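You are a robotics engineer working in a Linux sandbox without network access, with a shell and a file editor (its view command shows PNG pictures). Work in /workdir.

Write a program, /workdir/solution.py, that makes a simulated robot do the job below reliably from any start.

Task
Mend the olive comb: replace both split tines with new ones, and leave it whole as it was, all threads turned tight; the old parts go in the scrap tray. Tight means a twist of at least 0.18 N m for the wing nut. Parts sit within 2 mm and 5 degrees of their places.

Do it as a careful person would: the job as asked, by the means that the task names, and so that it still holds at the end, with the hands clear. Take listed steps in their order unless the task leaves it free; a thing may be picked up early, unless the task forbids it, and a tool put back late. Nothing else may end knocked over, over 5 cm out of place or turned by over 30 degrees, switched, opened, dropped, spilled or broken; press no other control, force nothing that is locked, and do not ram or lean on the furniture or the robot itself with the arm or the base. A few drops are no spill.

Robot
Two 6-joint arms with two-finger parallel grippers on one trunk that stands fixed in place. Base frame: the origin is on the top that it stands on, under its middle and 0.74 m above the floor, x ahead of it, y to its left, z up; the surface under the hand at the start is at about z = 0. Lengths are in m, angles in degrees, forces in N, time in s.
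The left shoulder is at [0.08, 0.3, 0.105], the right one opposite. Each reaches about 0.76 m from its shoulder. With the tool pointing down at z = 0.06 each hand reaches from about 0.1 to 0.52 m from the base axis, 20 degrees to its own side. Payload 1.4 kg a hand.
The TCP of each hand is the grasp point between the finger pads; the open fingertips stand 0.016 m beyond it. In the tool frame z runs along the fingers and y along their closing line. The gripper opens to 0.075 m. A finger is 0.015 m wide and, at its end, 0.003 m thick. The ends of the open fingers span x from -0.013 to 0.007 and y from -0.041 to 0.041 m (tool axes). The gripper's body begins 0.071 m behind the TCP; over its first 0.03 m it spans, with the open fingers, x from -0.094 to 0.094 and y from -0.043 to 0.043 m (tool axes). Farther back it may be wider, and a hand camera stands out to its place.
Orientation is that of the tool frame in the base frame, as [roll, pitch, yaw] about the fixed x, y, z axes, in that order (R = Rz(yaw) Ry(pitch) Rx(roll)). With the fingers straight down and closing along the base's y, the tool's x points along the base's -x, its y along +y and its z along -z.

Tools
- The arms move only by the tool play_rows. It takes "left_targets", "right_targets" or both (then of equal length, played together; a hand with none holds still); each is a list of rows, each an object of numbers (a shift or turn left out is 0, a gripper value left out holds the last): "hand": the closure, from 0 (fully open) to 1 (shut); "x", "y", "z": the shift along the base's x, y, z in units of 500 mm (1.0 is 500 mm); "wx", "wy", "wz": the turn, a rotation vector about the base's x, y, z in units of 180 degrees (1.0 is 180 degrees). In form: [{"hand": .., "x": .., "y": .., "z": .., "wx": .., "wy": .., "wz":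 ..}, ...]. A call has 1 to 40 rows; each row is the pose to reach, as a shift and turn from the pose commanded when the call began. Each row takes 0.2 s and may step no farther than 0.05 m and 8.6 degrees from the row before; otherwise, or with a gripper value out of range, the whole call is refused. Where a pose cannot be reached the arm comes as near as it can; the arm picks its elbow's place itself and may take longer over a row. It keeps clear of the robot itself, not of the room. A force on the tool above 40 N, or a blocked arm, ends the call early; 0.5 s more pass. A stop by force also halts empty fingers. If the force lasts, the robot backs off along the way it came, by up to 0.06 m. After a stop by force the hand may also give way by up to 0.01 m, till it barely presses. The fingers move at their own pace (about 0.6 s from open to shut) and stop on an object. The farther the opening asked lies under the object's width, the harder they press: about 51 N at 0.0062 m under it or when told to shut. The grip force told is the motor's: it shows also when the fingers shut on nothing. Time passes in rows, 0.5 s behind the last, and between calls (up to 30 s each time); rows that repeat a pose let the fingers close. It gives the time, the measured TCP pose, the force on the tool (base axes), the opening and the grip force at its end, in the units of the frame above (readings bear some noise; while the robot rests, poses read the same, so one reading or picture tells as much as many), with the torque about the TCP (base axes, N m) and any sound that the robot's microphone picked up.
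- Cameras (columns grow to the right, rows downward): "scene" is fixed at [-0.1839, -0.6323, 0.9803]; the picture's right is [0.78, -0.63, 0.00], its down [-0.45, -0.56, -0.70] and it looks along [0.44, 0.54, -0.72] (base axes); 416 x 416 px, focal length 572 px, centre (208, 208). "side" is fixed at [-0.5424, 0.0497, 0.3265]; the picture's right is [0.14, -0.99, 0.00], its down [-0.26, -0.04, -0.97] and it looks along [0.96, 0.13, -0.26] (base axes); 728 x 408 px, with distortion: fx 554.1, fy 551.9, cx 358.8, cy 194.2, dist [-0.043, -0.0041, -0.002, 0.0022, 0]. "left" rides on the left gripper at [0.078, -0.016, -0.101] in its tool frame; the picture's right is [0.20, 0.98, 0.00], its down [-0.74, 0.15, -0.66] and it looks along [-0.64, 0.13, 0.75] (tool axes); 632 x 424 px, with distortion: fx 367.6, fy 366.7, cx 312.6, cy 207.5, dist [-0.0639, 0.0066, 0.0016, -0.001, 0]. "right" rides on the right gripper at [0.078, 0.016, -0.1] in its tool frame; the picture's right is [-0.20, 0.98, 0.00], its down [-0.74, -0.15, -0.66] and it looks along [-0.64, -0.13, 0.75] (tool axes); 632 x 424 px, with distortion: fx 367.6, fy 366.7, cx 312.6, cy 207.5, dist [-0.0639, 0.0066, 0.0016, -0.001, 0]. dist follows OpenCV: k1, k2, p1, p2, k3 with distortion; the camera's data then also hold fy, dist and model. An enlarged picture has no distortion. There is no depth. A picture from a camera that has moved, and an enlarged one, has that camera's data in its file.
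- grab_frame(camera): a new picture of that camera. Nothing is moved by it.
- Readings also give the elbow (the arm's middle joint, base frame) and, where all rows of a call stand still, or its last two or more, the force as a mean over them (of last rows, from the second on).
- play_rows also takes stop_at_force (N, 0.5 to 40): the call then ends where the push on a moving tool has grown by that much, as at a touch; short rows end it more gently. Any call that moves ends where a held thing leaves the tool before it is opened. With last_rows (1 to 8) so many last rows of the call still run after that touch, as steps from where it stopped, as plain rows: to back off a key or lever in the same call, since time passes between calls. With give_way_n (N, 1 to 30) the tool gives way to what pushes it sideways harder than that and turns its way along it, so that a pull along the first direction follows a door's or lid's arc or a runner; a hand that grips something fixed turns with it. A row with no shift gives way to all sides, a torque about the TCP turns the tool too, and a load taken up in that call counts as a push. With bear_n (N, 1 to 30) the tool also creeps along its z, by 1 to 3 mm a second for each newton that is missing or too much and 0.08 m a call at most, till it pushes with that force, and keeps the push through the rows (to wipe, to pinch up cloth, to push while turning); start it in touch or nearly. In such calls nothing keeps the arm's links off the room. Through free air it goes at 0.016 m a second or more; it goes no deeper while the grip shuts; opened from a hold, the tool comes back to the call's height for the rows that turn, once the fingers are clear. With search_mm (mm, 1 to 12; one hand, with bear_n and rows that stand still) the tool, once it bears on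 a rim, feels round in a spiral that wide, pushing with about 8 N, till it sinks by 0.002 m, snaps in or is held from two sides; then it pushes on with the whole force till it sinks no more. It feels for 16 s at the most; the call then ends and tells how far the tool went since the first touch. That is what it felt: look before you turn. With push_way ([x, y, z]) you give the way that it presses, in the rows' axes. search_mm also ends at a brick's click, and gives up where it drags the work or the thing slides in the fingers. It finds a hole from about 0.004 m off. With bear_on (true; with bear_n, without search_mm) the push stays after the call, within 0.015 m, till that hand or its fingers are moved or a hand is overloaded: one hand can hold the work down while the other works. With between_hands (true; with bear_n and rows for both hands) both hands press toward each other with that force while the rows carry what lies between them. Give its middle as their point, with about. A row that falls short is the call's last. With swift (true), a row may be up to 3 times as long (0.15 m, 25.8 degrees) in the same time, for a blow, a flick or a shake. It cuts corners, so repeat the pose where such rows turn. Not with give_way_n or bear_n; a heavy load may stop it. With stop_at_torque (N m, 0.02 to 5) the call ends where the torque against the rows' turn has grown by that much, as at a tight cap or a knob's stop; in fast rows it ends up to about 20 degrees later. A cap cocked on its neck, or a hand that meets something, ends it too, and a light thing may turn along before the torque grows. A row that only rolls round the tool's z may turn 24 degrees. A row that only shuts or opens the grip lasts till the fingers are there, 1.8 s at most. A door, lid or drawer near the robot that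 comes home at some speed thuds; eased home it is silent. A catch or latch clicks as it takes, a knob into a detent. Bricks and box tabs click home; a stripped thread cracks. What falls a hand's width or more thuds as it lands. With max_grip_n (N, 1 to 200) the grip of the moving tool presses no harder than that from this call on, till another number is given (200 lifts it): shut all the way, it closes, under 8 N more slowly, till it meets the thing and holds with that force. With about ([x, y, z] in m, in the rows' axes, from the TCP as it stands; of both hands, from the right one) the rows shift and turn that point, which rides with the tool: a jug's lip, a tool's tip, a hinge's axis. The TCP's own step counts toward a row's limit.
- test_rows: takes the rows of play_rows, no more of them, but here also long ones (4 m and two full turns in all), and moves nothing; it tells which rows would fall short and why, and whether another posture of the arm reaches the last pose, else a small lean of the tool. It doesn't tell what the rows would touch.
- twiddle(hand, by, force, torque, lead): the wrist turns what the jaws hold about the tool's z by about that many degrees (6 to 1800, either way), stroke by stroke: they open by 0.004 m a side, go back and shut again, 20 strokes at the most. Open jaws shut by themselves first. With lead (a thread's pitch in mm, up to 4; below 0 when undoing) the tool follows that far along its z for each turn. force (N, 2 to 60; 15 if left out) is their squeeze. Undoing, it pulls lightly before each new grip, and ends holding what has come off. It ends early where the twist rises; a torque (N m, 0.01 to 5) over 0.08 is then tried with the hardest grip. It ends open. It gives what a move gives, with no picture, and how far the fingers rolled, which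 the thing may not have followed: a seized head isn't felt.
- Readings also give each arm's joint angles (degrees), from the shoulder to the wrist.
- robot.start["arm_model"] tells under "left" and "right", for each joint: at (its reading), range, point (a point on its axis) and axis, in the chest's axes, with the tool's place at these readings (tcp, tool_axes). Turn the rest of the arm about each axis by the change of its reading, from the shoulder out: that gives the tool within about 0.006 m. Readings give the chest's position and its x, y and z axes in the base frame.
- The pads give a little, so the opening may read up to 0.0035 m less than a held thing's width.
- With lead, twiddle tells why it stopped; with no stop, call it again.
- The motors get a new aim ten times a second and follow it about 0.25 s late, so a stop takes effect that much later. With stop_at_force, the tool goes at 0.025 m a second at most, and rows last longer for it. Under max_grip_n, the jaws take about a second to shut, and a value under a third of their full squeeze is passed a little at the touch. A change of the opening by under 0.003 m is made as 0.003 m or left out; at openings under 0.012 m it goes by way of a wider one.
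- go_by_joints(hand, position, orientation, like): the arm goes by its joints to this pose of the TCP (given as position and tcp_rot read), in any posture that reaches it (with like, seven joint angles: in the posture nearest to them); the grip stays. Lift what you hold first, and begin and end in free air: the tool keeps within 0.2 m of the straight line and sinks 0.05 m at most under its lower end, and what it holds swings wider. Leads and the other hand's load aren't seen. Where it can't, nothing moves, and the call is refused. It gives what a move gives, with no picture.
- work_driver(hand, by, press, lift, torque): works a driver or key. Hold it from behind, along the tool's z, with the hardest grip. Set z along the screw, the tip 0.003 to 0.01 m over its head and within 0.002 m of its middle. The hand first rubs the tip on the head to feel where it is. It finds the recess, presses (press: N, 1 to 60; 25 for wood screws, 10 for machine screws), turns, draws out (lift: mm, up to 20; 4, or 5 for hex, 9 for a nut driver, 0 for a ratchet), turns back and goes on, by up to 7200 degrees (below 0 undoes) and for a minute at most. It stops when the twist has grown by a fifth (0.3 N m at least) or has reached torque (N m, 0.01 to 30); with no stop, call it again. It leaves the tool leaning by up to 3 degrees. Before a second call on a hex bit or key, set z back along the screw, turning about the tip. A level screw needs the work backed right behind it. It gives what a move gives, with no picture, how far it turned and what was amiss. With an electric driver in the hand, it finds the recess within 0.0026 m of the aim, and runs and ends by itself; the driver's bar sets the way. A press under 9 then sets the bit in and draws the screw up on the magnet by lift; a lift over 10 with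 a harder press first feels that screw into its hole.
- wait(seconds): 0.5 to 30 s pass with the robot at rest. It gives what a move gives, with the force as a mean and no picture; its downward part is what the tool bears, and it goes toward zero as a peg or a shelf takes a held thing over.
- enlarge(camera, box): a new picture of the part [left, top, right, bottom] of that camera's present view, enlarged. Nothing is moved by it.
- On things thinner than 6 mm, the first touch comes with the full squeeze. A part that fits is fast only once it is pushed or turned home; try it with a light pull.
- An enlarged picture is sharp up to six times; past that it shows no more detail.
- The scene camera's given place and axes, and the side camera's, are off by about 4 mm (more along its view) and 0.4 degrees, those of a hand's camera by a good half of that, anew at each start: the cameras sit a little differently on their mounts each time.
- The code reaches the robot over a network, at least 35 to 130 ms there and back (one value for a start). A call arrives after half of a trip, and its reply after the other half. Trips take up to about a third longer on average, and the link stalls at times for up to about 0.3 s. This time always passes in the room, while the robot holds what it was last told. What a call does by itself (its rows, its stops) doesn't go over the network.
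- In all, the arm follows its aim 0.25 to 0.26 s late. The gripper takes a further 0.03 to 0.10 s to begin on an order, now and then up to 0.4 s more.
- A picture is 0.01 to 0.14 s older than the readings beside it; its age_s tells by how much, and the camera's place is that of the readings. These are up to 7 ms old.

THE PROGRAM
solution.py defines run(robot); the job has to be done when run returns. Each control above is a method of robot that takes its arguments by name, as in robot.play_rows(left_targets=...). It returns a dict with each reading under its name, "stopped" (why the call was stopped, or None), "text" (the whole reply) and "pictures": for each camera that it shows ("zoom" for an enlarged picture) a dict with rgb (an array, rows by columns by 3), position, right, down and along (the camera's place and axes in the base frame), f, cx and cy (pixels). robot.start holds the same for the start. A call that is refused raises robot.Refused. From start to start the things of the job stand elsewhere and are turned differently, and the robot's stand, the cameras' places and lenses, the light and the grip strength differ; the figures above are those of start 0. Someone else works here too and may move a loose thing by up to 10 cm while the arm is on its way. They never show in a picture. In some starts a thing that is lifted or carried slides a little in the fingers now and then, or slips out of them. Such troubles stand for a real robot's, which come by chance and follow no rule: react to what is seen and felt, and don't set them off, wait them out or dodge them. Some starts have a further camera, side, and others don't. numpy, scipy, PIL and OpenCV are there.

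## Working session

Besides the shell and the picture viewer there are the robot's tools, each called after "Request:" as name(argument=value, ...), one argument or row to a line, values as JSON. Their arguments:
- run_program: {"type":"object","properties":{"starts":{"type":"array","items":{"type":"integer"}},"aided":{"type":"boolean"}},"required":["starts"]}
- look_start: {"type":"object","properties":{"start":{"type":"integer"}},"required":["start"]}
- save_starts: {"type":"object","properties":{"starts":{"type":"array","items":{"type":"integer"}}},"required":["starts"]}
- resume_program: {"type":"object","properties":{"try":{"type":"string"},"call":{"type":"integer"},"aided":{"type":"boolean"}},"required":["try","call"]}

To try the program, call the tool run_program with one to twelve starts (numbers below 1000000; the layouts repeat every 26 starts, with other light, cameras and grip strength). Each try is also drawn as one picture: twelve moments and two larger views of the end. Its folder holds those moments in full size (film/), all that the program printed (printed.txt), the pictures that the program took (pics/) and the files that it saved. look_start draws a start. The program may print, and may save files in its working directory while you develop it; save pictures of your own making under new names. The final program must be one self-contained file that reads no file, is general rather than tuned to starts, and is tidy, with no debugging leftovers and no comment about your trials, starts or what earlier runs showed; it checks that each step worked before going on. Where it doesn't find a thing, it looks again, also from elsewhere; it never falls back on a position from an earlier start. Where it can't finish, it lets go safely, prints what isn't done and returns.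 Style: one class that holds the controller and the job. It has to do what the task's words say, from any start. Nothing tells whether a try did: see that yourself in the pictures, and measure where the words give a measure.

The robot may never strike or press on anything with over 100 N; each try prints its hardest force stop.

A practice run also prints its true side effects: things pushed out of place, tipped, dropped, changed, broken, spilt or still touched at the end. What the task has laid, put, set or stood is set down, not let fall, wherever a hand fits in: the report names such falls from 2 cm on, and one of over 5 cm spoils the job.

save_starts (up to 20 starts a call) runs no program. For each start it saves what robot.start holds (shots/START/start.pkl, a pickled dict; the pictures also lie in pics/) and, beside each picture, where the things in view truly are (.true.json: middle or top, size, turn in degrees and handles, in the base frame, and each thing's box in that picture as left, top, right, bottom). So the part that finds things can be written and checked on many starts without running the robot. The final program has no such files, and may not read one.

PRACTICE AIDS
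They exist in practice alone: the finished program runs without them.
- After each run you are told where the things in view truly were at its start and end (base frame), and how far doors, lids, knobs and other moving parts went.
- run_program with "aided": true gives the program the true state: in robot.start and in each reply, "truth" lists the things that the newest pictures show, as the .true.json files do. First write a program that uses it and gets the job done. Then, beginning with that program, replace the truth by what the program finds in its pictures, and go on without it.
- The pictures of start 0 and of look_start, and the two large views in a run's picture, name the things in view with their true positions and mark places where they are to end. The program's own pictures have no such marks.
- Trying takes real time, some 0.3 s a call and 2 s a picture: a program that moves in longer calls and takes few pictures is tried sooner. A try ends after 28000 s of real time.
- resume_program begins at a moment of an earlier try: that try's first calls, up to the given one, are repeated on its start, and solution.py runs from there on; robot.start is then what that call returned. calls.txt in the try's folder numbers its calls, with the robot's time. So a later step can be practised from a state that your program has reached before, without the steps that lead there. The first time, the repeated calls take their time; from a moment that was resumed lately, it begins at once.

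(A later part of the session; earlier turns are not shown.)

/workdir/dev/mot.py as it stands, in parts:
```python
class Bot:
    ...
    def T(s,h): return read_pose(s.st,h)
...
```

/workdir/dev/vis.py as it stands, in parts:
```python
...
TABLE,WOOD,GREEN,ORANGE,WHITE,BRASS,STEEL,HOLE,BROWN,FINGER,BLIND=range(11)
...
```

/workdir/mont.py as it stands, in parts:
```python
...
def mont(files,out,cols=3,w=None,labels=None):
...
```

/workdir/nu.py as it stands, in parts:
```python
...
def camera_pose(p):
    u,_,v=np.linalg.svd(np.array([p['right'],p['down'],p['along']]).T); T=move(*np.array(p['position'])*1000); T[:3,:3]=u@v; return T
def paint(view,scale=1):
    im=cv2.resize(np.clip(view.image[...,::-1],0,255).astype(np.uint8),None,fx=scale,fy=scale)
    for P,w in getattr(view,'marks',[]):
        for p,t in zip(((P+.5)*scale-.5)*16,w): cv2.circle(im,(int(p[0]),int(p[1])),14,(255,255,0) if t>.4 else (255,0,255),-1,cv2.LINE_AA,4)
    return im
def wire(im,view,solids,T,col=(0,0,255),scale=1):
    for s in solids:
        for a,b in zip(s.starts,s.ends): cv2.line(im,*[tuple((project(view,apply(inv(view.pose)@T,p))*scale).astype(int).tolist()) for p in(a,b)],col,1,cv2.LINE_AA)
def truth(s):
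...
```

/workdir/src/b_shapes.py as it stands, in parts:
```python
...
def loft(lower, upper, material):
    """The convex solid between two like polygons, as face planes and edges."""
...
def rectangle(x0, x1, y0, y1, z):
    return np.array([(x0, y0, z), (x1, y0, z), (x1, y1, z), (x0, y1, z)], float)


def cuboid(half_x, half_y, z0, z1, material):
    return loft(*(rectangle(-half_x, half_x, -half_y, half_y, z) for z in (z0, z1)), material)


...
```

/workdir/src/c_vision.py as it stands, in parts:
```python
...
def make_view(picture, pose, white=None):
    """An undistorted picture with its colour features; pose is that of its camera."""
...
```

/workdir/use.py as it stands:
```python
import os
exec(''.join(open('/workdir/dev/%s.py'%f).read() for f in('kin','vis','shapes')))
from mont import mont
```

```bash
cd /workdir && cat dev/mot.py dev/mot2.py | head -420
```

```text
class Bot:
    def __init__(s,robot):
        s.r=robot; s.st=robot.start; s.log=[]; s.n=0
        s.cmd={h:read_pose(s.st,h) for h in SIDE}; s.truth=s.st.get('truth')
    def take(s,r):
        if 'left_position' in r: s.st=r
        if 'truth' in r: s.truth=r['truth']
        return r
    def T(s,h): return read_pose(s.st,h)
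    def gbj(s,h,T):
        r=s.take(s.r.go_by_joints(hand=h,position=T[:3,3].tolist(),orientation=Ro.from_matrix(T[:3,:3]).as_euler('xyz',degrees=True).tolist())); s.cmd[h]=T.copy(); return r
    def path(s,A,B,step=.03,ang=7):
        v=rvec(B[:3,:3]@A[:3,:3].T); n=int(max(1,np.ceil(np.linalg.norm(B[:3,3]-A[:3,3])/step),np.ceil(np.linalg.norm(v)/D/ang)))
        return [pose(rot(v*k/n)@A[:3,:3],A[:3,3]+(B[:3,3]-A[:3,3])*k/n) for k in range(1,n+1)]
    def play(s,h,Ts,hand=None,**k):
        r=None
        for i in range(0,len(Ts),40):
            rows=[]; C=s.cmd[h]
            for T in Ts[i:i+40]:
                d=(T[:3,3]-C[:3,3])/.5; w=rvec(T[:3,:3]@C[:3,:3].T)/np.pi
                row=dict(zip(['x','y','z','wx','wy','wz'],map(float,[*d,*w])))
                if hand is not None: row['hand']=float(hand)
                rows.append(row)
            r=s.take(s.r.play_rows(**{h+'_targets':rows},**k)); s.cmd[h]=T.copy()
            ex=[l for l in r['text'].split('\n') if not l.startswith(('left_','right_','chest','time_s','stops so far')) and 'allow a turn' not in l]
            if ex or r['stopped']: print('   !',r['stopped'],ex)
            if r['stopped']: break
        return r
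    def go(s,h,T,hand=None,step=.03,ang=7,**k): return s.play(h,s.path(s.cmd[h],T,step,ang),hand,**k)
    def grip(s,h,w,**k): return s.play(h,[s.cmd[h]],hand=1-w/.075,**k)
    def pic(s,cam,tag,box=None):
        r=s.take(s.r.grab_frame(camera=cam) if box is None else s.r.enlarge(camera=cam,box=[int(b) for b in box]))
        p=r['pictures'][cam if box is None else 'zoom']
        s.log.append(dict(tag=tag,cam=cam,pic=p,st={k:v for k,v in s.st.items() if k not in('pictures','text','arm_model')},cmd={h:s.cmd[h].copy() for h in SIDE},truth=s.truth))
        return p
    def look(s,cam,tag,P,half):
        p=s.st['pictures'][cam] if cam in s.st.get('pictures',{}) else s.r.start['pictures'][cam]
        C=cam_pose(p)
        if cam in SIDE: C=s.T(cam)@inv(read_pose(s.r.start,cam))@cam_pose(s.r.start['pictures'][cam])
        x=app(inv(C),P); u=x[:2]/x[2]*p['f']+[p['cx'],p['cy']]; w=half/x[2]*p['f']
        H,W=p['rgb'].shape[:2]; hw=np.array([w*W/H,w]); u=np.clip(u,hw,[W-hw[0],H-hw[1]])
        return s.pic(cam,tag,[*(u-hw),*(u+hw)])
    def show(s,h,tag=''):
        st=s.st; E=s.T(h); C=s.cmd[h]
        print(tag,'t',st['time_s'],'p',E[:3,3],'err',((E[:3,3]-C[:3,3])*1000).round(1),(rvec(E[:3,:3]@C[:3,:3].T)/D).round(1),'F',st[h+'_ft_force'],'M',st[h+'_ft_torque'],'w',st[h+'_gripper_width'],st[h+'_grasp_force'])
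    def save(s): pickle.dump(s.log,open('log.pkl','wb'))
import os,json
LOG=open('log.txt','w') if os.path.basename(os.path.dirname(os.getcwd()))=='runs' or True else None
def say(*a): print(*a,file=LOG,flush=True)
def mm(T): return ((T[:3,3]*1000).round(1),(rvec(T[:3,:3])/D).round(1))
class Bot2(Bot):
    def __init__(s,robot,load=None):
        Bot.__init__(s,robot); s.mount={h:MOUNT[h].copy() for h in SIDE}; s.dq={'left':np.array([.3,0,.2,1.1,.2,-1.2])*D,'right':np.zeros(6)}; s.n=0; s.m={}
        if load: s.__dict__.update(pickle.load(open(load,'rb')))
    def take(s,r): s.n+=1; return Bot.take(s,r)
    def mark(s,name):
        pickle.dump({k:getattr(s,k) for k in('cmd','mount','dq','n','m','st','truth')},open(name+'.pkl','wb')); print('mark',name,s.n)
    def q(s,h): return ik(h,s.T(h),False)
    def H(s,h): return fk(h,s.q(h)+s.dq[h])
    def rd(s,h,T): return fk(h,ik(h,T,False)-s.dq[h])
    def w(s,h): return s.st[h+'_gripper_width']
    def cal_mount(s,h):
        V=[]
        for w in (.02,.045,.075):
            s.grip(h,w); V.append((View(s.pic(h,'f',[150,80,480,300])),fingers_s(FP,s.w(h))))
        T0=inv(MOUNT[h]); T=T0.copy(); info=np.linalg.inv(spread(MOUNT[h],2.3,.2))
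        for reach in(40,25,15,8,5,3):
            R=[]
            for v,S in V:
                o=outline(v,S,T,(),4,side=1.5); k=o['A']!=o['B']; o={a:b[k] for a,b in o.items()}; R.append((*edge_scores(v,o,reach),jac(v,T,o)))
            pos,sc,J=[np.vstack(c) for c in zip(*R)]; x=np.zeros(6); x0=logm(inv(T0)@T)
            for sig in np.geomspace(reach*.5,max(.6,reach*.15),8):
                e,w=assign(pos,sc,J@x,sig); w=w/sig**2/4; x+=np.linalg.solve(J.T@(J*w[:,None])+info,J.T@(w*e)-info@(x+x0))
            T=T@expm(x)
        s.mount[h]=inv(T); say('mount',mm(inv(MOUNT[h])@s.mount[h]))
    def zoom(s,h,tag,P,half):
        x=app(inv(s.H(h)@s.mount[h]),P); u=x[:2]/x[2]*367.6+[312.6,207.5]; w=min(half/x[2]*367.6,211); hw=np.array([w*632/424,w]); u=np.clip(u,hw,[632-hw[0],424-hw[1]])
        return s.pic(h,tag,[*(u-hw),*(u+hw)])
    def see(s,h,tag,S,W,sig=(3,1.5),oth=(),coarse=False,pic=None,reaches=(12,5,3),cov=None):
        v=View(s.pic(h,tag,[0,0,632,424]) if pic is None else pic); Ci=inv(s.H(h)@s.mount[h]); T0=Ci@W
        if cov is None: cov=spread(inv(W)@s.H(h),*sig)
        oth=[(blind_s(s.w(h)),inv(s.mount[h]))]+[(a,Ci@b) for a,b in oth]
        T=search(v,S,T0,cov,oth) if coarse else None
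        T,c,q,o=fit(v,S,T0,cov,oth,reaches,T=T); s.log[-1].setdefault('o',[]).append(o); s.log[-1]['H']=s.H(h); W2=inv(Ci)@T; s.log[-1]['W']=W2
        say(tag,'see q %.2f n %d'%(q,0 if o is None else len(o['P'])),'moved',*mm(inv(W)@W2)); return W2
    def mv(s,h,T,hand=None,**k):
        return s.go(h,s.rd(h,T),hand,**k)
    def fine(s,h,T,tol=.0005,n=5,lag=.3):
        qt=ik(h,T,False)-s.dq[h]
        for i in range(n+1):
            E=inv(T)@s.H(h); e=qt-s.q(h); say('  fine',*mm(E),'e',(e/D).round(2),'c-r',((ik(h,s.cmd[h],False)-s.q(h))/D).round(2))
            if i==n or (np.linalg.norm(E[:3,3])<tol and np.linalg.norm(rvec(E[:3,:3]))<.6*D): break
            s.play(h,[fk(h,ik(h,s.cmd[h],False)+e)])
    def show(s,h,tag=''):
        st=s.st; E=s.T(h); C=s.cmd[h]
        say(tag,'t',st['time_s'],'H',s.H(h)[:3,3],'err',((E[:3,3]-C[:3,3])*1000).round(1),(rvec(E[:3,:3]@C[:3,:3].T)/D).round(1),'F',st[h+'_ft_force'],'M',st[h+'_ft_torque'],'w',st[h+'_gripper_width'],st[h+'_grasp_force'])
    def tell(s,*names):
        for t in (s.truth['things'] if isinstance(s.truth,dict) else s.truth):
            if t['name'] in names and 'centre' in t: say('    truth',t['name'],t['centre'],t['yaw'],t['tilt'])
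    def extra(s,r): return [l for l in r['text'].split('\n') if not l.startswith(('left_','right_','chest','time_s','stops so far')) and 'allow a turn' not in l]
def grip_at(W,x,z,yaw):
    return W@pose(Rz(yaw*D)@np.diag([1.,-1,-1]),[x*MM,0,z*MM])
def arc(T,c,ang,dz=0,step=7):
    n=int(np.ceil(abs(ang)/step)); return [pose(None,c+[0,0,dz*k/n])@pose(Rz(ang*D*k/n))@pose(None,-c)@T for k in range(1,n+1)]
def rest_s(p,nuts=()):
    S=body_s(p,False)+bar_s(p)
    for i,x in enumerate(range(-60,61,24)): S+=tine_s(p,x,WHITE if i in(1,4) else ORANGE)
    return S
class Bot3(Bot2):
    def run(s,h,Ts,hand=None,lag=.3,**k):
        """model poses, with the joints' lag added"""
        Q=np.array([s.q(h)+s.dq[h]]+[ik(h,T,False) for T in Ts]); V=np.diff(Q,axis=0)
        return s.play(h,[fk(h,q-s.dq[h]+lag*D*np.tanh(v/(.15*D))) for q,v in zip(Q[1:],V)],hand,**k)
    def to(s,h,T,hand=None,step=.02,ang=6.5,**k): return s.run(h,s.path(s.H(h),T,step,ang),hand,**k)
    def fine(s,h,T,tol=.0005,n=6,loud=False):
        qt=ik(h,T,False)-s.dq[h]
        for i in range(n+1):
            E=inv(T)@s.H(h); e=qt-s.q(h)
            if loud: say('  fine',*mm(E),'e',(e/D).round(2),'c-r',((ik(h,s.cmd[h],False)-s.q(h))/D).round(2))
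            if i==n or (np.linalg.norm(E[:3,3])<tol and np.linalg.norm(rvec(E[:3,:3]))<.6*D): break
            s.play(h,[fk(h,ik(h,s.cmd[h],False)+e)])
        say('  fine',i,*mm(E))
    def seenut(s,h,tag,W,x,z,yaw,pic,S,sz=1.,sy=6,sl=.15):
        N=W@pose(Rz(yaw*D),[x*MM,0,z*MM]); cov=np.diag(np.r_[sl*MM,sl*MM,sz*MM,.2*D,.2*D,sy*D]**2)
        N=s.see(h,tag,nut_s(PAR),N,oth=[(S,W)],pic=pic,cov=cov,reaches=(20,10,5,4)); E=inv(W)@N
        return E[2,3]/MM,np.arctan2(E[1,0],E[0,0])/D
class Timed:
    def __init__(s,r): s.r=r; s.start=r.start; s.T={}; s.t=r.start['time_s']
    def __getattr__(s,n):
        f=getattr(s.r,n)
        def g(**k):
            t=time.time(); r=f(**k); sim=r.get('time_s',s.t)-s.t; s.t+=sim; s.T.setdefault(n,[]).append((time.time()-t,sim)); return r
        return g
    def report(s):
        for n,v in s.T.items(): v=np.array(v); say(n,len(v),'real %.1f sim %.1f'%tuple(v.sum(0)),np.linalg.lstsq(np.c_[v[:,1],v[:,1]*0+1],v[:,0],rcond=None)[0])
def stir_at(W,x,z,yaw,ang,rho=14.5):
    """closed fingertip at height z on a circle round the stud"""
    T=grip_at(W,x,z+15.3,yaw); T[:3,3]+=W[:3,:3]@Rz(ang*D)@[rho*MM,0,0]+T[:3,0]*2*MM; return T
def held(b,h,tag,S,G,half=.03,at=(0,0,.01),sig=(1,2),reaches=(20,10,5,4),oth=()):
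    """pose of a held thing in the tool frame"""
    H=b.H(h); N=H@G; pic=b.zoom(h,tag,app(N,at),half)
    return inv(H)@b.see(h,tag,S,N,pic=pic,cov=spread(np.eye(4),*sig),reaches=reaches,oth=oth)
```

View /workdir/start0/pics/000_scene.png

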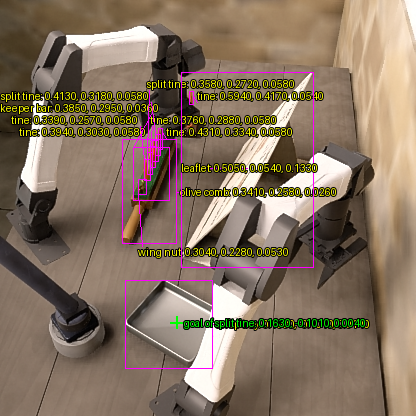

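View /workdir/start0/pics/000_side.png

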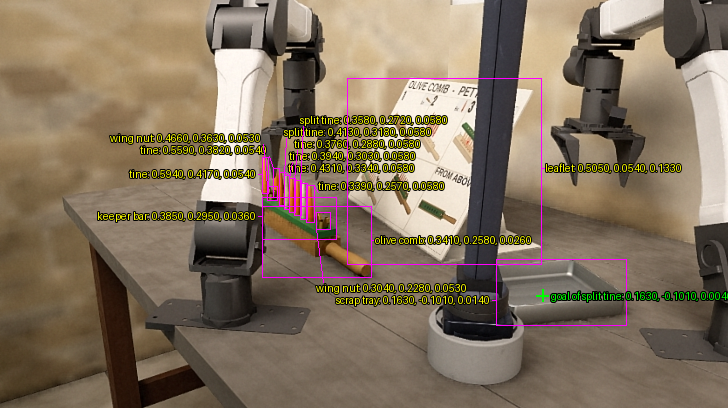

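```bash
cd /workdir && cat t.py | head -60; cat mont.py; cat lay.py; python3 -c "
import json
t=json.load(open('shots/0/pics/000_scene.true.json'))
for x in t['things']: print({k:v for k,v in x.items()})
print([k for k in t])
"
```

```text
from use import *
from scipy.optimize import least_squares
out=pickle.load(open('meas.pkl','rb')); h='left'
def grav(q):
    F=frames(h,q); ax=[F[0][:3,2],F[1][:3,1],F[2][:3,1],F[3][:3,1],F[4][:3,2],F[5][:3,0]]
    m=[(1,1.47,[0,0,.13]),(2,.98,[.12,0,.054]),(3,.47,[.06,0,.05]),(4,.4,[.03,0,0]),(5,.6,[.08,0,0])]
    return np.array([sum(np.cross(app(F[k],c)-F[j][:3,3],[0,0,-9.81*ms])@ax[j] for k,ms,c in m if k>=j) for j in range(6)])
for s,(mount,R) in out.items():
    G=np.array([grav(r['q']) for r in R]); Q=np.array([r['q'] for r in R]); dq=np.sign(np.diff(Q,axis=0,prepend=Q[:1]))
    print(s,'grav',G.mean(0).round(2),G.std(0).round(2))
    for mode in ('off','off+mount','off+mount+comp','off+mount+comp+back','off+mount+comp+back+gain','off+mount+comp+base'):
        def res(x):
            W=pose(Rz(-101*D+x[2]*D),[.2837+x[0]*MM,.251+x[1]*MM,0]); E=[]
            M=mount@expm(x[9:15]*np.r_[[MM]*3,[D]*3]) if 'mount' in mode else mount
            for r,g,d in zip(R,G,dq):
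                q=r['q']+x[3:9]*D+('comp' in mode)*x[15:21]*g*D+('back' in mode)*x[21:27]*d*D+('gain' in mode)*x[27:33]*r['q']*D
                B=expm(x[33:39]*np.r_[[MM]*3,[D]*3]) if 'base' in mode else np.eye(4)
                P=B@fk(h,q)@M@inv(mount); Tt=W@inv(r['T'])@inv(mount)
                E.append(np.r_[(Tt[:3,3]-P[:3,3])/MM,rvec(Tt[:3,:3]@P[:3,:3].T)/D*3])
            return np.r_[np.ravel(E),x[:3]/.3,x[3:]/3]
        x=least_squares(res,np.zeros(39),loss='soft_l1').x; E=res(x)[:6*len(R)].reshape(-1,6)*[1,1,1,1/3,1/3,1/3]
        print(mode,'rms',E.std(0).round(2),'mad',(np.median(np.abs(E),0)*1.48).round(2)); print('    ',*[n+str(x[a:a+6].round(2)) for n,a in(('off',3),('mount',9),('comp',15),('back',21),('gain',27),('base',33)) if n in mode])
import sys,cv2,numpy as np
def mont(files,out,cols=3,w=None,labels=None):
    ims=[cv2.imread(f) if isinstance(f,str) else f for f in files]
    if w: ims=[cv2.resize(i,(w,int(i.shape[0]*w/i.shape[1])),interpolation=cv2.INTER_AREA if i.shape[1]>w else cv2.INTER_CUBIC) for i in ims]
    H=max(i.shape[0] for i in ims);W=max(i.shape[1] for i in ims)
    rows=(len(ims)+cols-1)//cols
    M=np.zeros((rows*H,cols*W,3),np.uint8)
    for k,i in enumerate(ims):
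        i=i.copy()
        if labels: cv2.putText(i,str(labels[k]),(3,14),0,0.5,(0,255,255),1)
        M[k//cols*H:k//cols*H+i.shape[0],k%cols*W:k%cols*W+i.shape[1]]=i
    cv2.imwrite(out,M)
if __name__=='__main__':
    out,cols,w=sys.argv[1],int(sys.argv[2]),int(sys.argv[3])
    mont(sys.argv[4:],out,cols,w or None,[f[-28:] for f in sys.argv[4:]])
import json,pickle,numpy as np,glob
for s in range(26):
    d=pickle.load(open(f'shots/{s}/start.pkl','rb'))
    t=json.load(open(f'shots/{s}/pics/000_scene.true.json'))['things']
    comb=[x for x in t if x['name']=='olive comb'][0]
    bar=[x for x in t if x['name']=='keeper bar'][0]
    c=np.array(bar['centre'][:2]); a=np.radians(comb['yaw']); u=np.array([np.cos(a),np.sin(a)]); v=np.array([-u[1],u[0]])
    print('==',s,list(d['pictures']), 'L',d['left_position'],'R',d['right_position'], 'chest',d['chest position'])
    print('   comb',comb['centre'],comb['size'],comb['yaw'],'bar',bar['centre'],bar['size'],bar['yaw'],bar['foot_top_z'])
    o=[]
    for x in t:
        if x['name'] in('tine','split tine','wing nut'):
            p=np.array(x['centre'][:2])-c
            if abs(p@v)<0.003 and abs(p@u)<.15: o.append((round(p@u*1000),x['name'][0], x['yaw'] if x['name'][0]=='w' else ''))
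            else: print('   new',x['name'],x['centre'],x['size'],x['yaw'],x['tilt'],x['foot_top_z'], 'rel',(p@u).round(3),(p@v).round(3))
        elif x['name'] not in('olive comb','keeper bar') and 'centre' in x: print('   ',x['name'],x['centre'],x['size'],x['yaw'])
    print('   ',sorted(o))
{'name': 'olive comb', 'centre': [0.341, 0.258, 0.026], 'size': [0.36, 0.048, 0.051], 'yaw': -140.0, 'tilt': 0, 'foot_top_z': [0.0, 0.051], 'box': [122, 139, 176, 243]}
{'name': 'tine', 'centre': [0.431, 0.334, 0.058], 'size': [0.017, 0.017, 0.092], 'yaw': -140.0, 'tilt': 0, 'foot_top_z': [0.012, 0.104], 'box': [158, 128, 162, 149]}
{'name': 'tine', 'centre': [0.594, 0.417, 0.054], 'size': [0.017, 0.017, 0.092], 'yaw': -135.0, 'tilt': 0, 'foot_top_z': [0.008, 0.1], 'box': [189, 91, 193, 104]}
{'name': 'tine', 'centre': [0.394, 0.303, 0.058], 'size': [0.017, 0.017, 0.092], 'yaw': -140.0, 'tilt': 0, 'foot_top_z': [0.012, 0.104], 'box': [152, 140, 158, 161]}
{'name': 'tine', 'centre': [0.376, 0.288, 0.058], 'size': [0.017, 0.017, 0.092], 'yaw': -140.0, 'tilt': 0, 'foot_top_z': [0.012, 0.104], 'box': [150, 146, 155, 167]}
{'name': 'tine', 'centre': [0.559, 0.382, 0.054], 'size': [0.017, 0.017, 0.092], 'yaw': -135.0, 'tilt': 0, 'foot_top_z': [0.008, 0.1]}
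{'name': 'tine', 'centre': [0.339, 0.257, 0.058], 'size': [0.017, 0.017, 0.092], 'yaw': -140.0, 'tilt': 0, 'foot_top_z': [0.012, 0.104], 'box': [144, 159, 150, 180]}
{'name': 'keeper bar', 'centre': [0.385, 0.295, 0.036], 'size': [0.24, 0.034, 0.012], 'yaw': -140.0, 'tilt': 0, 'foot_top_z': [0.03, 0.042], 'box': [133, 147, 169, 200]}
{'name': 'wing nut', 'centre': [0.466, 0.363, 0.053], 'size': [0.04, 0.017, 0.022], 'yaw': -140.0, 'tilt': 0, 'foot_top_z': [0.042, 0.064]}
{'name': 'wing nut', 'centre': [0.304, 0.228, 0.053], 'size': [0.04, 0.017, 0.022], 'yaw': -140.0, 'tilt': 0, 'foot_top_z': [0.042, 0.064], 'box': [138, 179, 146, 194]}
{'name': 'split tine', 'centre': [0.413, 0.318, 0.058], 'size': [0.017, 0.017, 0.092], 'yaw': -140.0, 'tilt': 0, 'foot_top_z': [0.012, 0.104], 'box': [155, 134, 160, 155]}
{'name': 'split tine', 'centre': [0.358, 0.272, 0.058], 'size': [0.017, 0.017, 0.092], 'yaw': -140.0, 'tilt': 0, 'foot_top_z': [0.012, 0.104], 'box': [147, 152, 152, 174]}
{'name': 'scrap tray', 'top': [0.163, -0.101, 0.004], 'size': [0.12, 0.15], 'yaw': -162.0}
{'name': 'leaflet', 'centre': [0.505, 0.054, 0.133], 'size': [0.42, 0.193, 0.265], 'yaw': -150.0, 'tilt': 0, 'foot_top_z': [0.0, 0.265], 'box': [181, 72, 313, 267]}
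{'name': 'scrap tray', 'centre': [0.163, -0.101, 0.014], 'size': [0.13, 0.16, 0.028], 'yaw': -162.0, 'tilt': 0, 'foot_top_z': [0.0, 0.028], 'box': [125, 280, 212, 368]}
['time_s', 'things']
```

```bash
cd /workdir && cat > t3.py <<'EOF'
from nu import *
ims=[]
for s,cam in ((0,'scene'),(0,'side'),(1,'scene'),(6,'scene'),(16,'scene'),(7,'scene')):
    d=pickle.load(open(f'shots/{s}/start.pkl','rb')); 
    if cam not in d['pictures']: continue
    p=d['pictures'][cam]; v=make_view(p,camera_pose(p)); T=truth(s)
    sc=1.5 if cam=='scene' else 1
    im=paint(v,sc)
    b=loft(rectangle(-210,210,-96,-93,1),rectangle(-210,210,52,55,264),WHITE)
    wire(im,v,[b,cuboid(210,96.5,0,1,WHITE)],T['leaflet'],scale=sc)
    ims.append(im)
mont(ims,'v/a.png',3)
EOF
python3 t3.py
```

```text
(no output)
```

View /workdir/v/a.png

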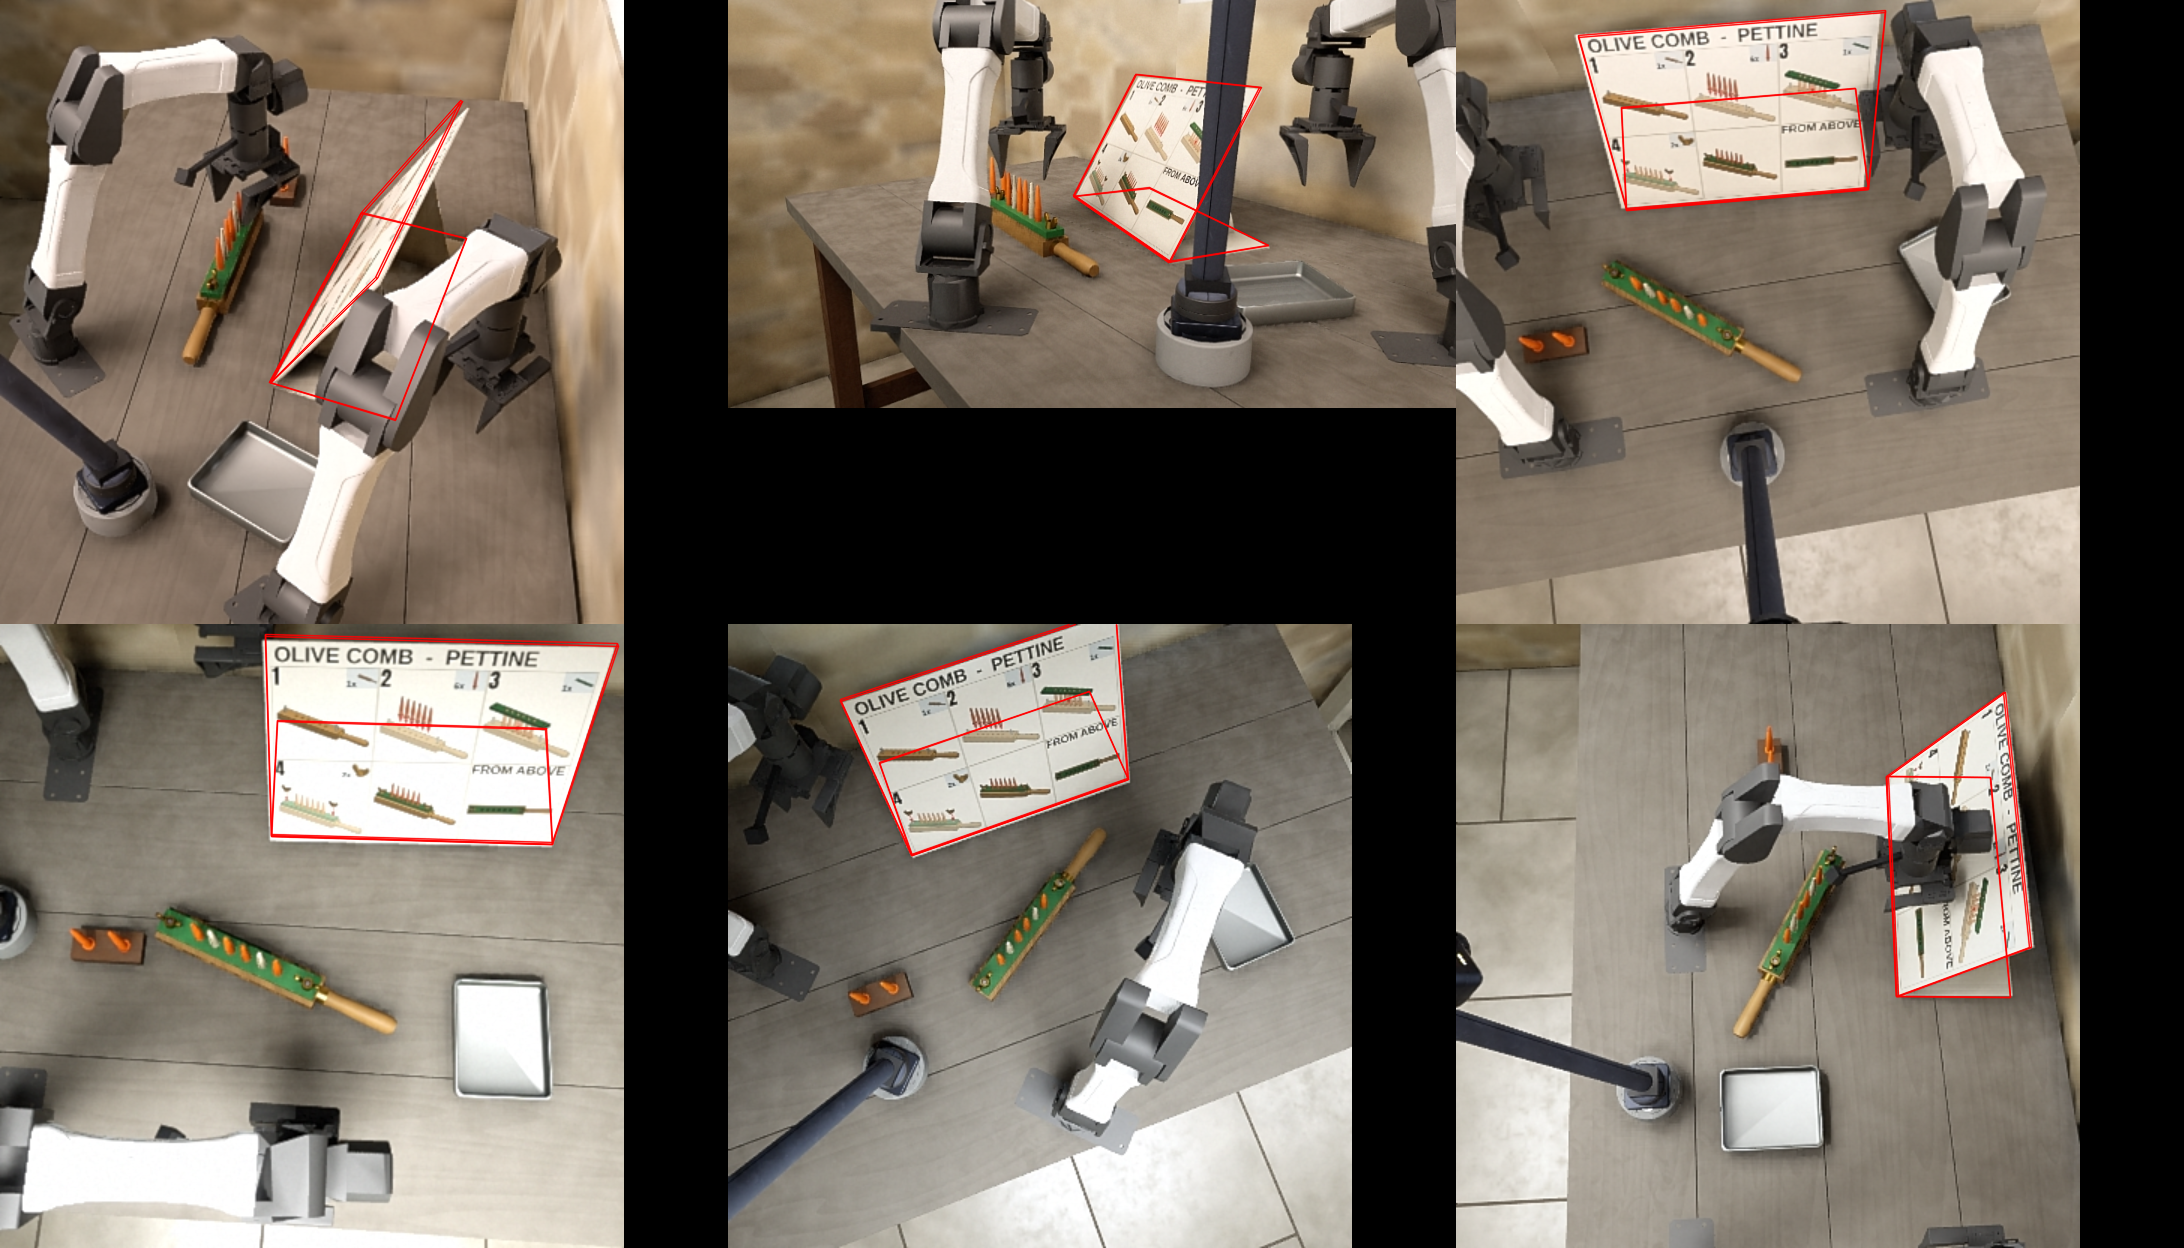

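```bash
cd /workdir && ls dev runs; ls -t dev | head -3; for f in $(ls -t dev/e*.py | head -12); do echo "## $f $(wc -l < $f)"; done; cat dev/e9.py 2>/dev/null | head -70
```

```text
dev:
e10.py
e11.py
e12.py
e13.py
e2.py
e3.py
e4.py
e5.py
e6.py
e7.py
e8.py
e9.py
kin.py
mot.py
mot2.py
shapes.py
vis.py

runs:
003_start25
004_start4
005_start24
006_start1
006_start11
006_start14
006_start16
006_start19
006_start2
006_start20
006_start23
006_start24
006_start4
006_start5
006_start6
007_start50
007_start76
008_start24
009_start24
010_start24
011_start24
012_start24
013_start24
014_start24
015_start24
016_start24
017_start24
018_start24
019_start24
020_start24
e13.py
e12.py
mot2.py
## dev/e13.py 14
## dev/e12.py 20
## dev/e11.py 19
## dev/e10.py 12
## dev/e9.py 11
## dev/e8.py 16
## dev/e7.py 17
## dev/e6.py 7
## dev/e5.py 17
## dev/e4.py 19
## dev/e3.py 7
## dev/e2.py 18
def run(robot):
    robot=Timed(robot); b=Bot3(robot,'/workdir/runs/009_start24/atnut.pkl'); h='left'; W=b.m['W']; S=rest_s(PAR); t0=time.time()
    try:
        x=105; c=app(W,[x*MM,0,0]); z=42; yaw=-55
        b.grip(h,0); b.run(h,arc(b.H(h),c,-56,0,4)); b.show(h,'tight'); b.grip(h,.024); b.to(h,pose(None,[0,0,.027])@b.H(h)); b.run(h,arc(b.H(h),c,100)); 
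        W=b.see(h,'s',S,W,(5,2),oth=[(nut_s(PAR),W@pose(Rz(yaw*D),[x*MM,0,z*MM]))],reaches=(20,10,5,3))
        z,yaw=b.seenut(h,'n',W,x,z,yaw,b.zoom(h,'n',app(W,[x*MM,0,(z+10)*MM]),.03),S); b.tell('wing nut'); say(z,yaw); a=yaw+180; c=app(W,[x*MM,0,0])
        b.run(h,arc(b.H(h),c,75)); b.to(h,grip_at(W,x,z+44,180+a)); b.to(h,grip_at(W,x,z+19,180+a),step=.008); b.fine(h,grip_at(W,x,z+19,180+a),.0008); b.grip(h,0); b.m['W']=W; b.mark('regrip')
        for i in range(10):
            b.run(h,arc(b.H(h),c,-12,0,3)); b.show(h,'%d'%(a-192-12*i)); b.pic(h,'t%d'%i,[0,0,632,424]); b.tell('wing nut','olive comb')
    finally: b.save(); robot.report()
```

```bash
cd /workdir && python3 - <<'EOF'
import glob,json
from PIL import Image
seen=set()
for f in glob.glob('runs/*/pics/*.png'):
    s=Image.open(f).size; k=(f.split('_')[-1],s)
    if k not in seen: seen.add(k); print(f,s)
EOF
```

```text
runs/007_start50/pics/011_zoom.png (632, 421)
runs/007_start50/pics/178_left.png (632, 424)
runs/007_start50/pics/000_scene.png (416, 416)
runs/007_start50/pics/000_right.png (632, 424)
runs/007_start50/pics/000_side.png (728, 408)
runs/005_start24/pics/052_zoom.png (416, 416)
runs/005_start24/pics/061_zoom.png (728, 409)
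```

```bash
cd /workdir && cat dev/e10.py dev/e11.py dev/e13.py; grep -v "^  fine\|see q" runs/018_start24/log.txt | head -20 | cut -c1-220; sed -n 1,12p runs/018_start24/calls.txt | cut -c1-200
```

```text
def run(robot):
    robot=Timed(robot); b=Bot3(robot,'/workdir/runs/015_start24/regrip.pkl'); h='left'; W=b.m['W']
    def st(tag):
        b.take(robot.wait(seconds=.6)); b.show(h,tag); q=b.q(h); say('     dq',((ik(h,b.cmd[h],False)-q)/D).round(2),'tau',(-jacobian(h,q).T@np.r_[b.st[h+'_ft_force'],b.st[h+'_ft_torque']]).round(2))
    try:
        x=105; c=app(W,[x*MM,0,0]); st('0')
        for i in range(3):
            b.go(h,pose(None,[0,0,-.005])@b.cmd[h],step=.003); st('press')
        b.pic(h,'p',[0,0,632,424]); b.tell('wing nut','olive comb')
        for i in range(9):
            b.play(h,arc(b.cmd[h],c,-8,0,3)); st('%d'%(-8-8*i)); b.pic(h,'t%d'%i,[0,0,632,424]); b.tell('wing nut','olive comb')
    finally: b.save(); robot.report()
def run(robot):
    b=Bot3(robot,'/workdir/runs/012_start24/s8.pkl'); h='left'; W=b.m['W']; S=rest_s(PAR); z=b.m['z']; a=b.m['a']; x=105; tot=1568
    try:
        for i in range(9):
            b.grip(h,0); c=app(W,[x*MM,0,0]); free=False
            for a1 in ((a+90,122) if z>48.3 else (122,)):
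                dz=(a1-a)/360*1.25; b.run(h,arc(b.H(h),c,a1-a,dz*MM,8)); tot+=a1-a; z+=dz; a=a1
                H=b.H(h); b.to(h,pose(None,[0,0,.009])@H); b.show(h,'lifted'); W2=b.see(h,'l%d'%tot,S,W,(3,2),oth=[(nut_s(PAR),W@pose(Rz(a*D),[x*MM,0,(z+5)*MM]))],reaches=(20,10,5,3)); b.tell('wing nut')
                up=(app(W2,[x*MM,0,0])-c)[2]/MM; say('== total %d z %.1f hand rose %.1f comb rose %.1f'%(tot,z,(b.H(h)-H)[2,3]/MM,up))
                if (b.H(h)-H)[2,3]/MM-up>4: free=True; break
                b.to(h,H)
            if free: b.m.update(W=W,z=z,a=a); b.mark('free'); break
            b.grip(h,.024); yaw=a1
            b.to(h,pose(None,[0,0,.027])@b.H(h)); b.run(h,arc(b.H(h),c,-110))
            W=b.see(h,'s%d'%i,S,W,(5,2),oth=[(nut_s(PAR),W@pose(Rz(yaw*D),[x*MM,0,z*MM]))],reaches=(20,10,5,3))
            z,yaw=b.seenut(h,'n%d'%i,W,x,z,yaw,b.zoom(h,'n%d'%i,app(W,[x*MM,0,(z+10)*MM]),.03),S); say('z %.2f'%z)
            a=yaw-180; b.run(h,arc(b.H(h),app(W,[x*MM,0,0]),-60)); b.to(h,grip_at(W,x,z+44,180+a)); b.to(h,grip_at(W,x,z+19,180+a),step=.008); b.fine(h,grip_at(W,x,z+19,180+a),.001,3)
            b.m.update(W=W,z=z,a=a); b.mark('s%d'%i)
    finally: b.save()
def run(robot):
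    b=Bot3(robot); h='left'
    try:
        b.look('side','leaf',[.587,.087,.13],.2); b.look('scene','leaf',[.587,.087,.13],.25); b.look('side','pole',[0,0,.2],.25);  b.look('scene','pole',[0,0,.2],.25)
        b.look('side','block',[.577,.4,.04],.07); b.look('scene','tray',[.2,-.137,.0],.11)
        b.gbj(h,down([.36,.30,.16],0,10))
        for i,(yaw,w) in enumerate(((0,.075),(90,.02),(-45,.02))):
            b.to(h,down([.36,.33,.16],yaw,0),hand=1-w/.075); P=b.H(h)[:3,3]
            b.look('side','h%d'%i,P+[0,0,.1],.13); b.look('scene','h%d'%i,P+[0,0,.1],.15)
        b.look('side','arm',[.22,.3,.22],.25); b.look('scene','arm',[.22,.3,.22],.25)
        b.to(h,down([.5,.38,.17],0,20),hand=0); b.pic(h,'block',[0,0,632,424])
        b.to(h,down([.42,.39,.12],10,25),hand=0); b.pic(h,'block',[0,0,632,424])
        b.to(h,down([.47,.40,.12],0,35),hand=0); b.pic(h,'block',[0,0,632,424])
    finally: b.save()
lifted t 208.8 H [0.2566 0.1421 0.0726] err [-0.6 -0.2 -6.2] [ 0.2  0.5 -0.4] F [0.9, -0.1, -5.1] M [-0.21, 0.0, 0.01] w 0.0161 49.9
    truth wing nut [0.288, 0.351, 0.054] -98.0 2
    truth wing nut [0.261, 0.143, 0.064] -156.0 2
== total 1750 z 47.5 hand rose 5.3 comb rose 3.8
z 47.35
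lifted t 229.7 H [0.2577 0.1401 0.0696] err [-1.8  0.1 -8.4] [ 0.3  0.7 -0.2] F [-0.7, 0.4, -6.9] M [-0.27, -0.03, -0.01] w 0.0161 50.0
    truth wing nut [0.287, 0.349, 0.053] -97.0 1
    truth wing nut [0.262, 0.141, 0.062] 25.0 1
== total 1931 z 48.0 hand rose 3.1 comb rose 1.5
z 48.04
lifted t 249.4 H [0.2617 0.1378 0.0746] err [-0.3 -0.6 -6.1] [ 0.3  0.3 -0.3] F [0.6, 0.3, -4.8] M [-0.21, 0.0, 0.01] w 0.0161 50.0
    truth wing nut [0.282, 0.348, 0.054] -94.0 2
    truth wing nut [0.266, 0.139, 0.065] -154.0 2
== total 2112 z 48.7 hand rose 5.5 comb rose 3.6
z 48.65
lifted t 268.4 H [0.2623 0.1374 0.0767] err [-0.4  1.1 -3.9] [ 0.7  0.6 -0. ] F [-1.8, 0.8, -2.6] M [0.0, -0.05, -0.05] w 0.0161 50.0
    truth wing nut [0.28, 0.348, 0.053] -94.0 0
    truth wing nut [0.265, 0.139, 0.069] -64.0 1
== total 2202 z 49.0 hand rose 7.8 comb rose -1.0
1 1.0 s go_by_joints
2 2.2 s play_rows
3 2.2 s enlarge
4 3.2 s play_rows
5 3.3 s enlarge
6 4.3 s play_rows
7 4.4 s enlarge
8 7.1 s play_rows
9 7.2 s enlarge
10 9.4 s play_rows
11 9.5 s enlarge
12 10.3 s play_rows
```

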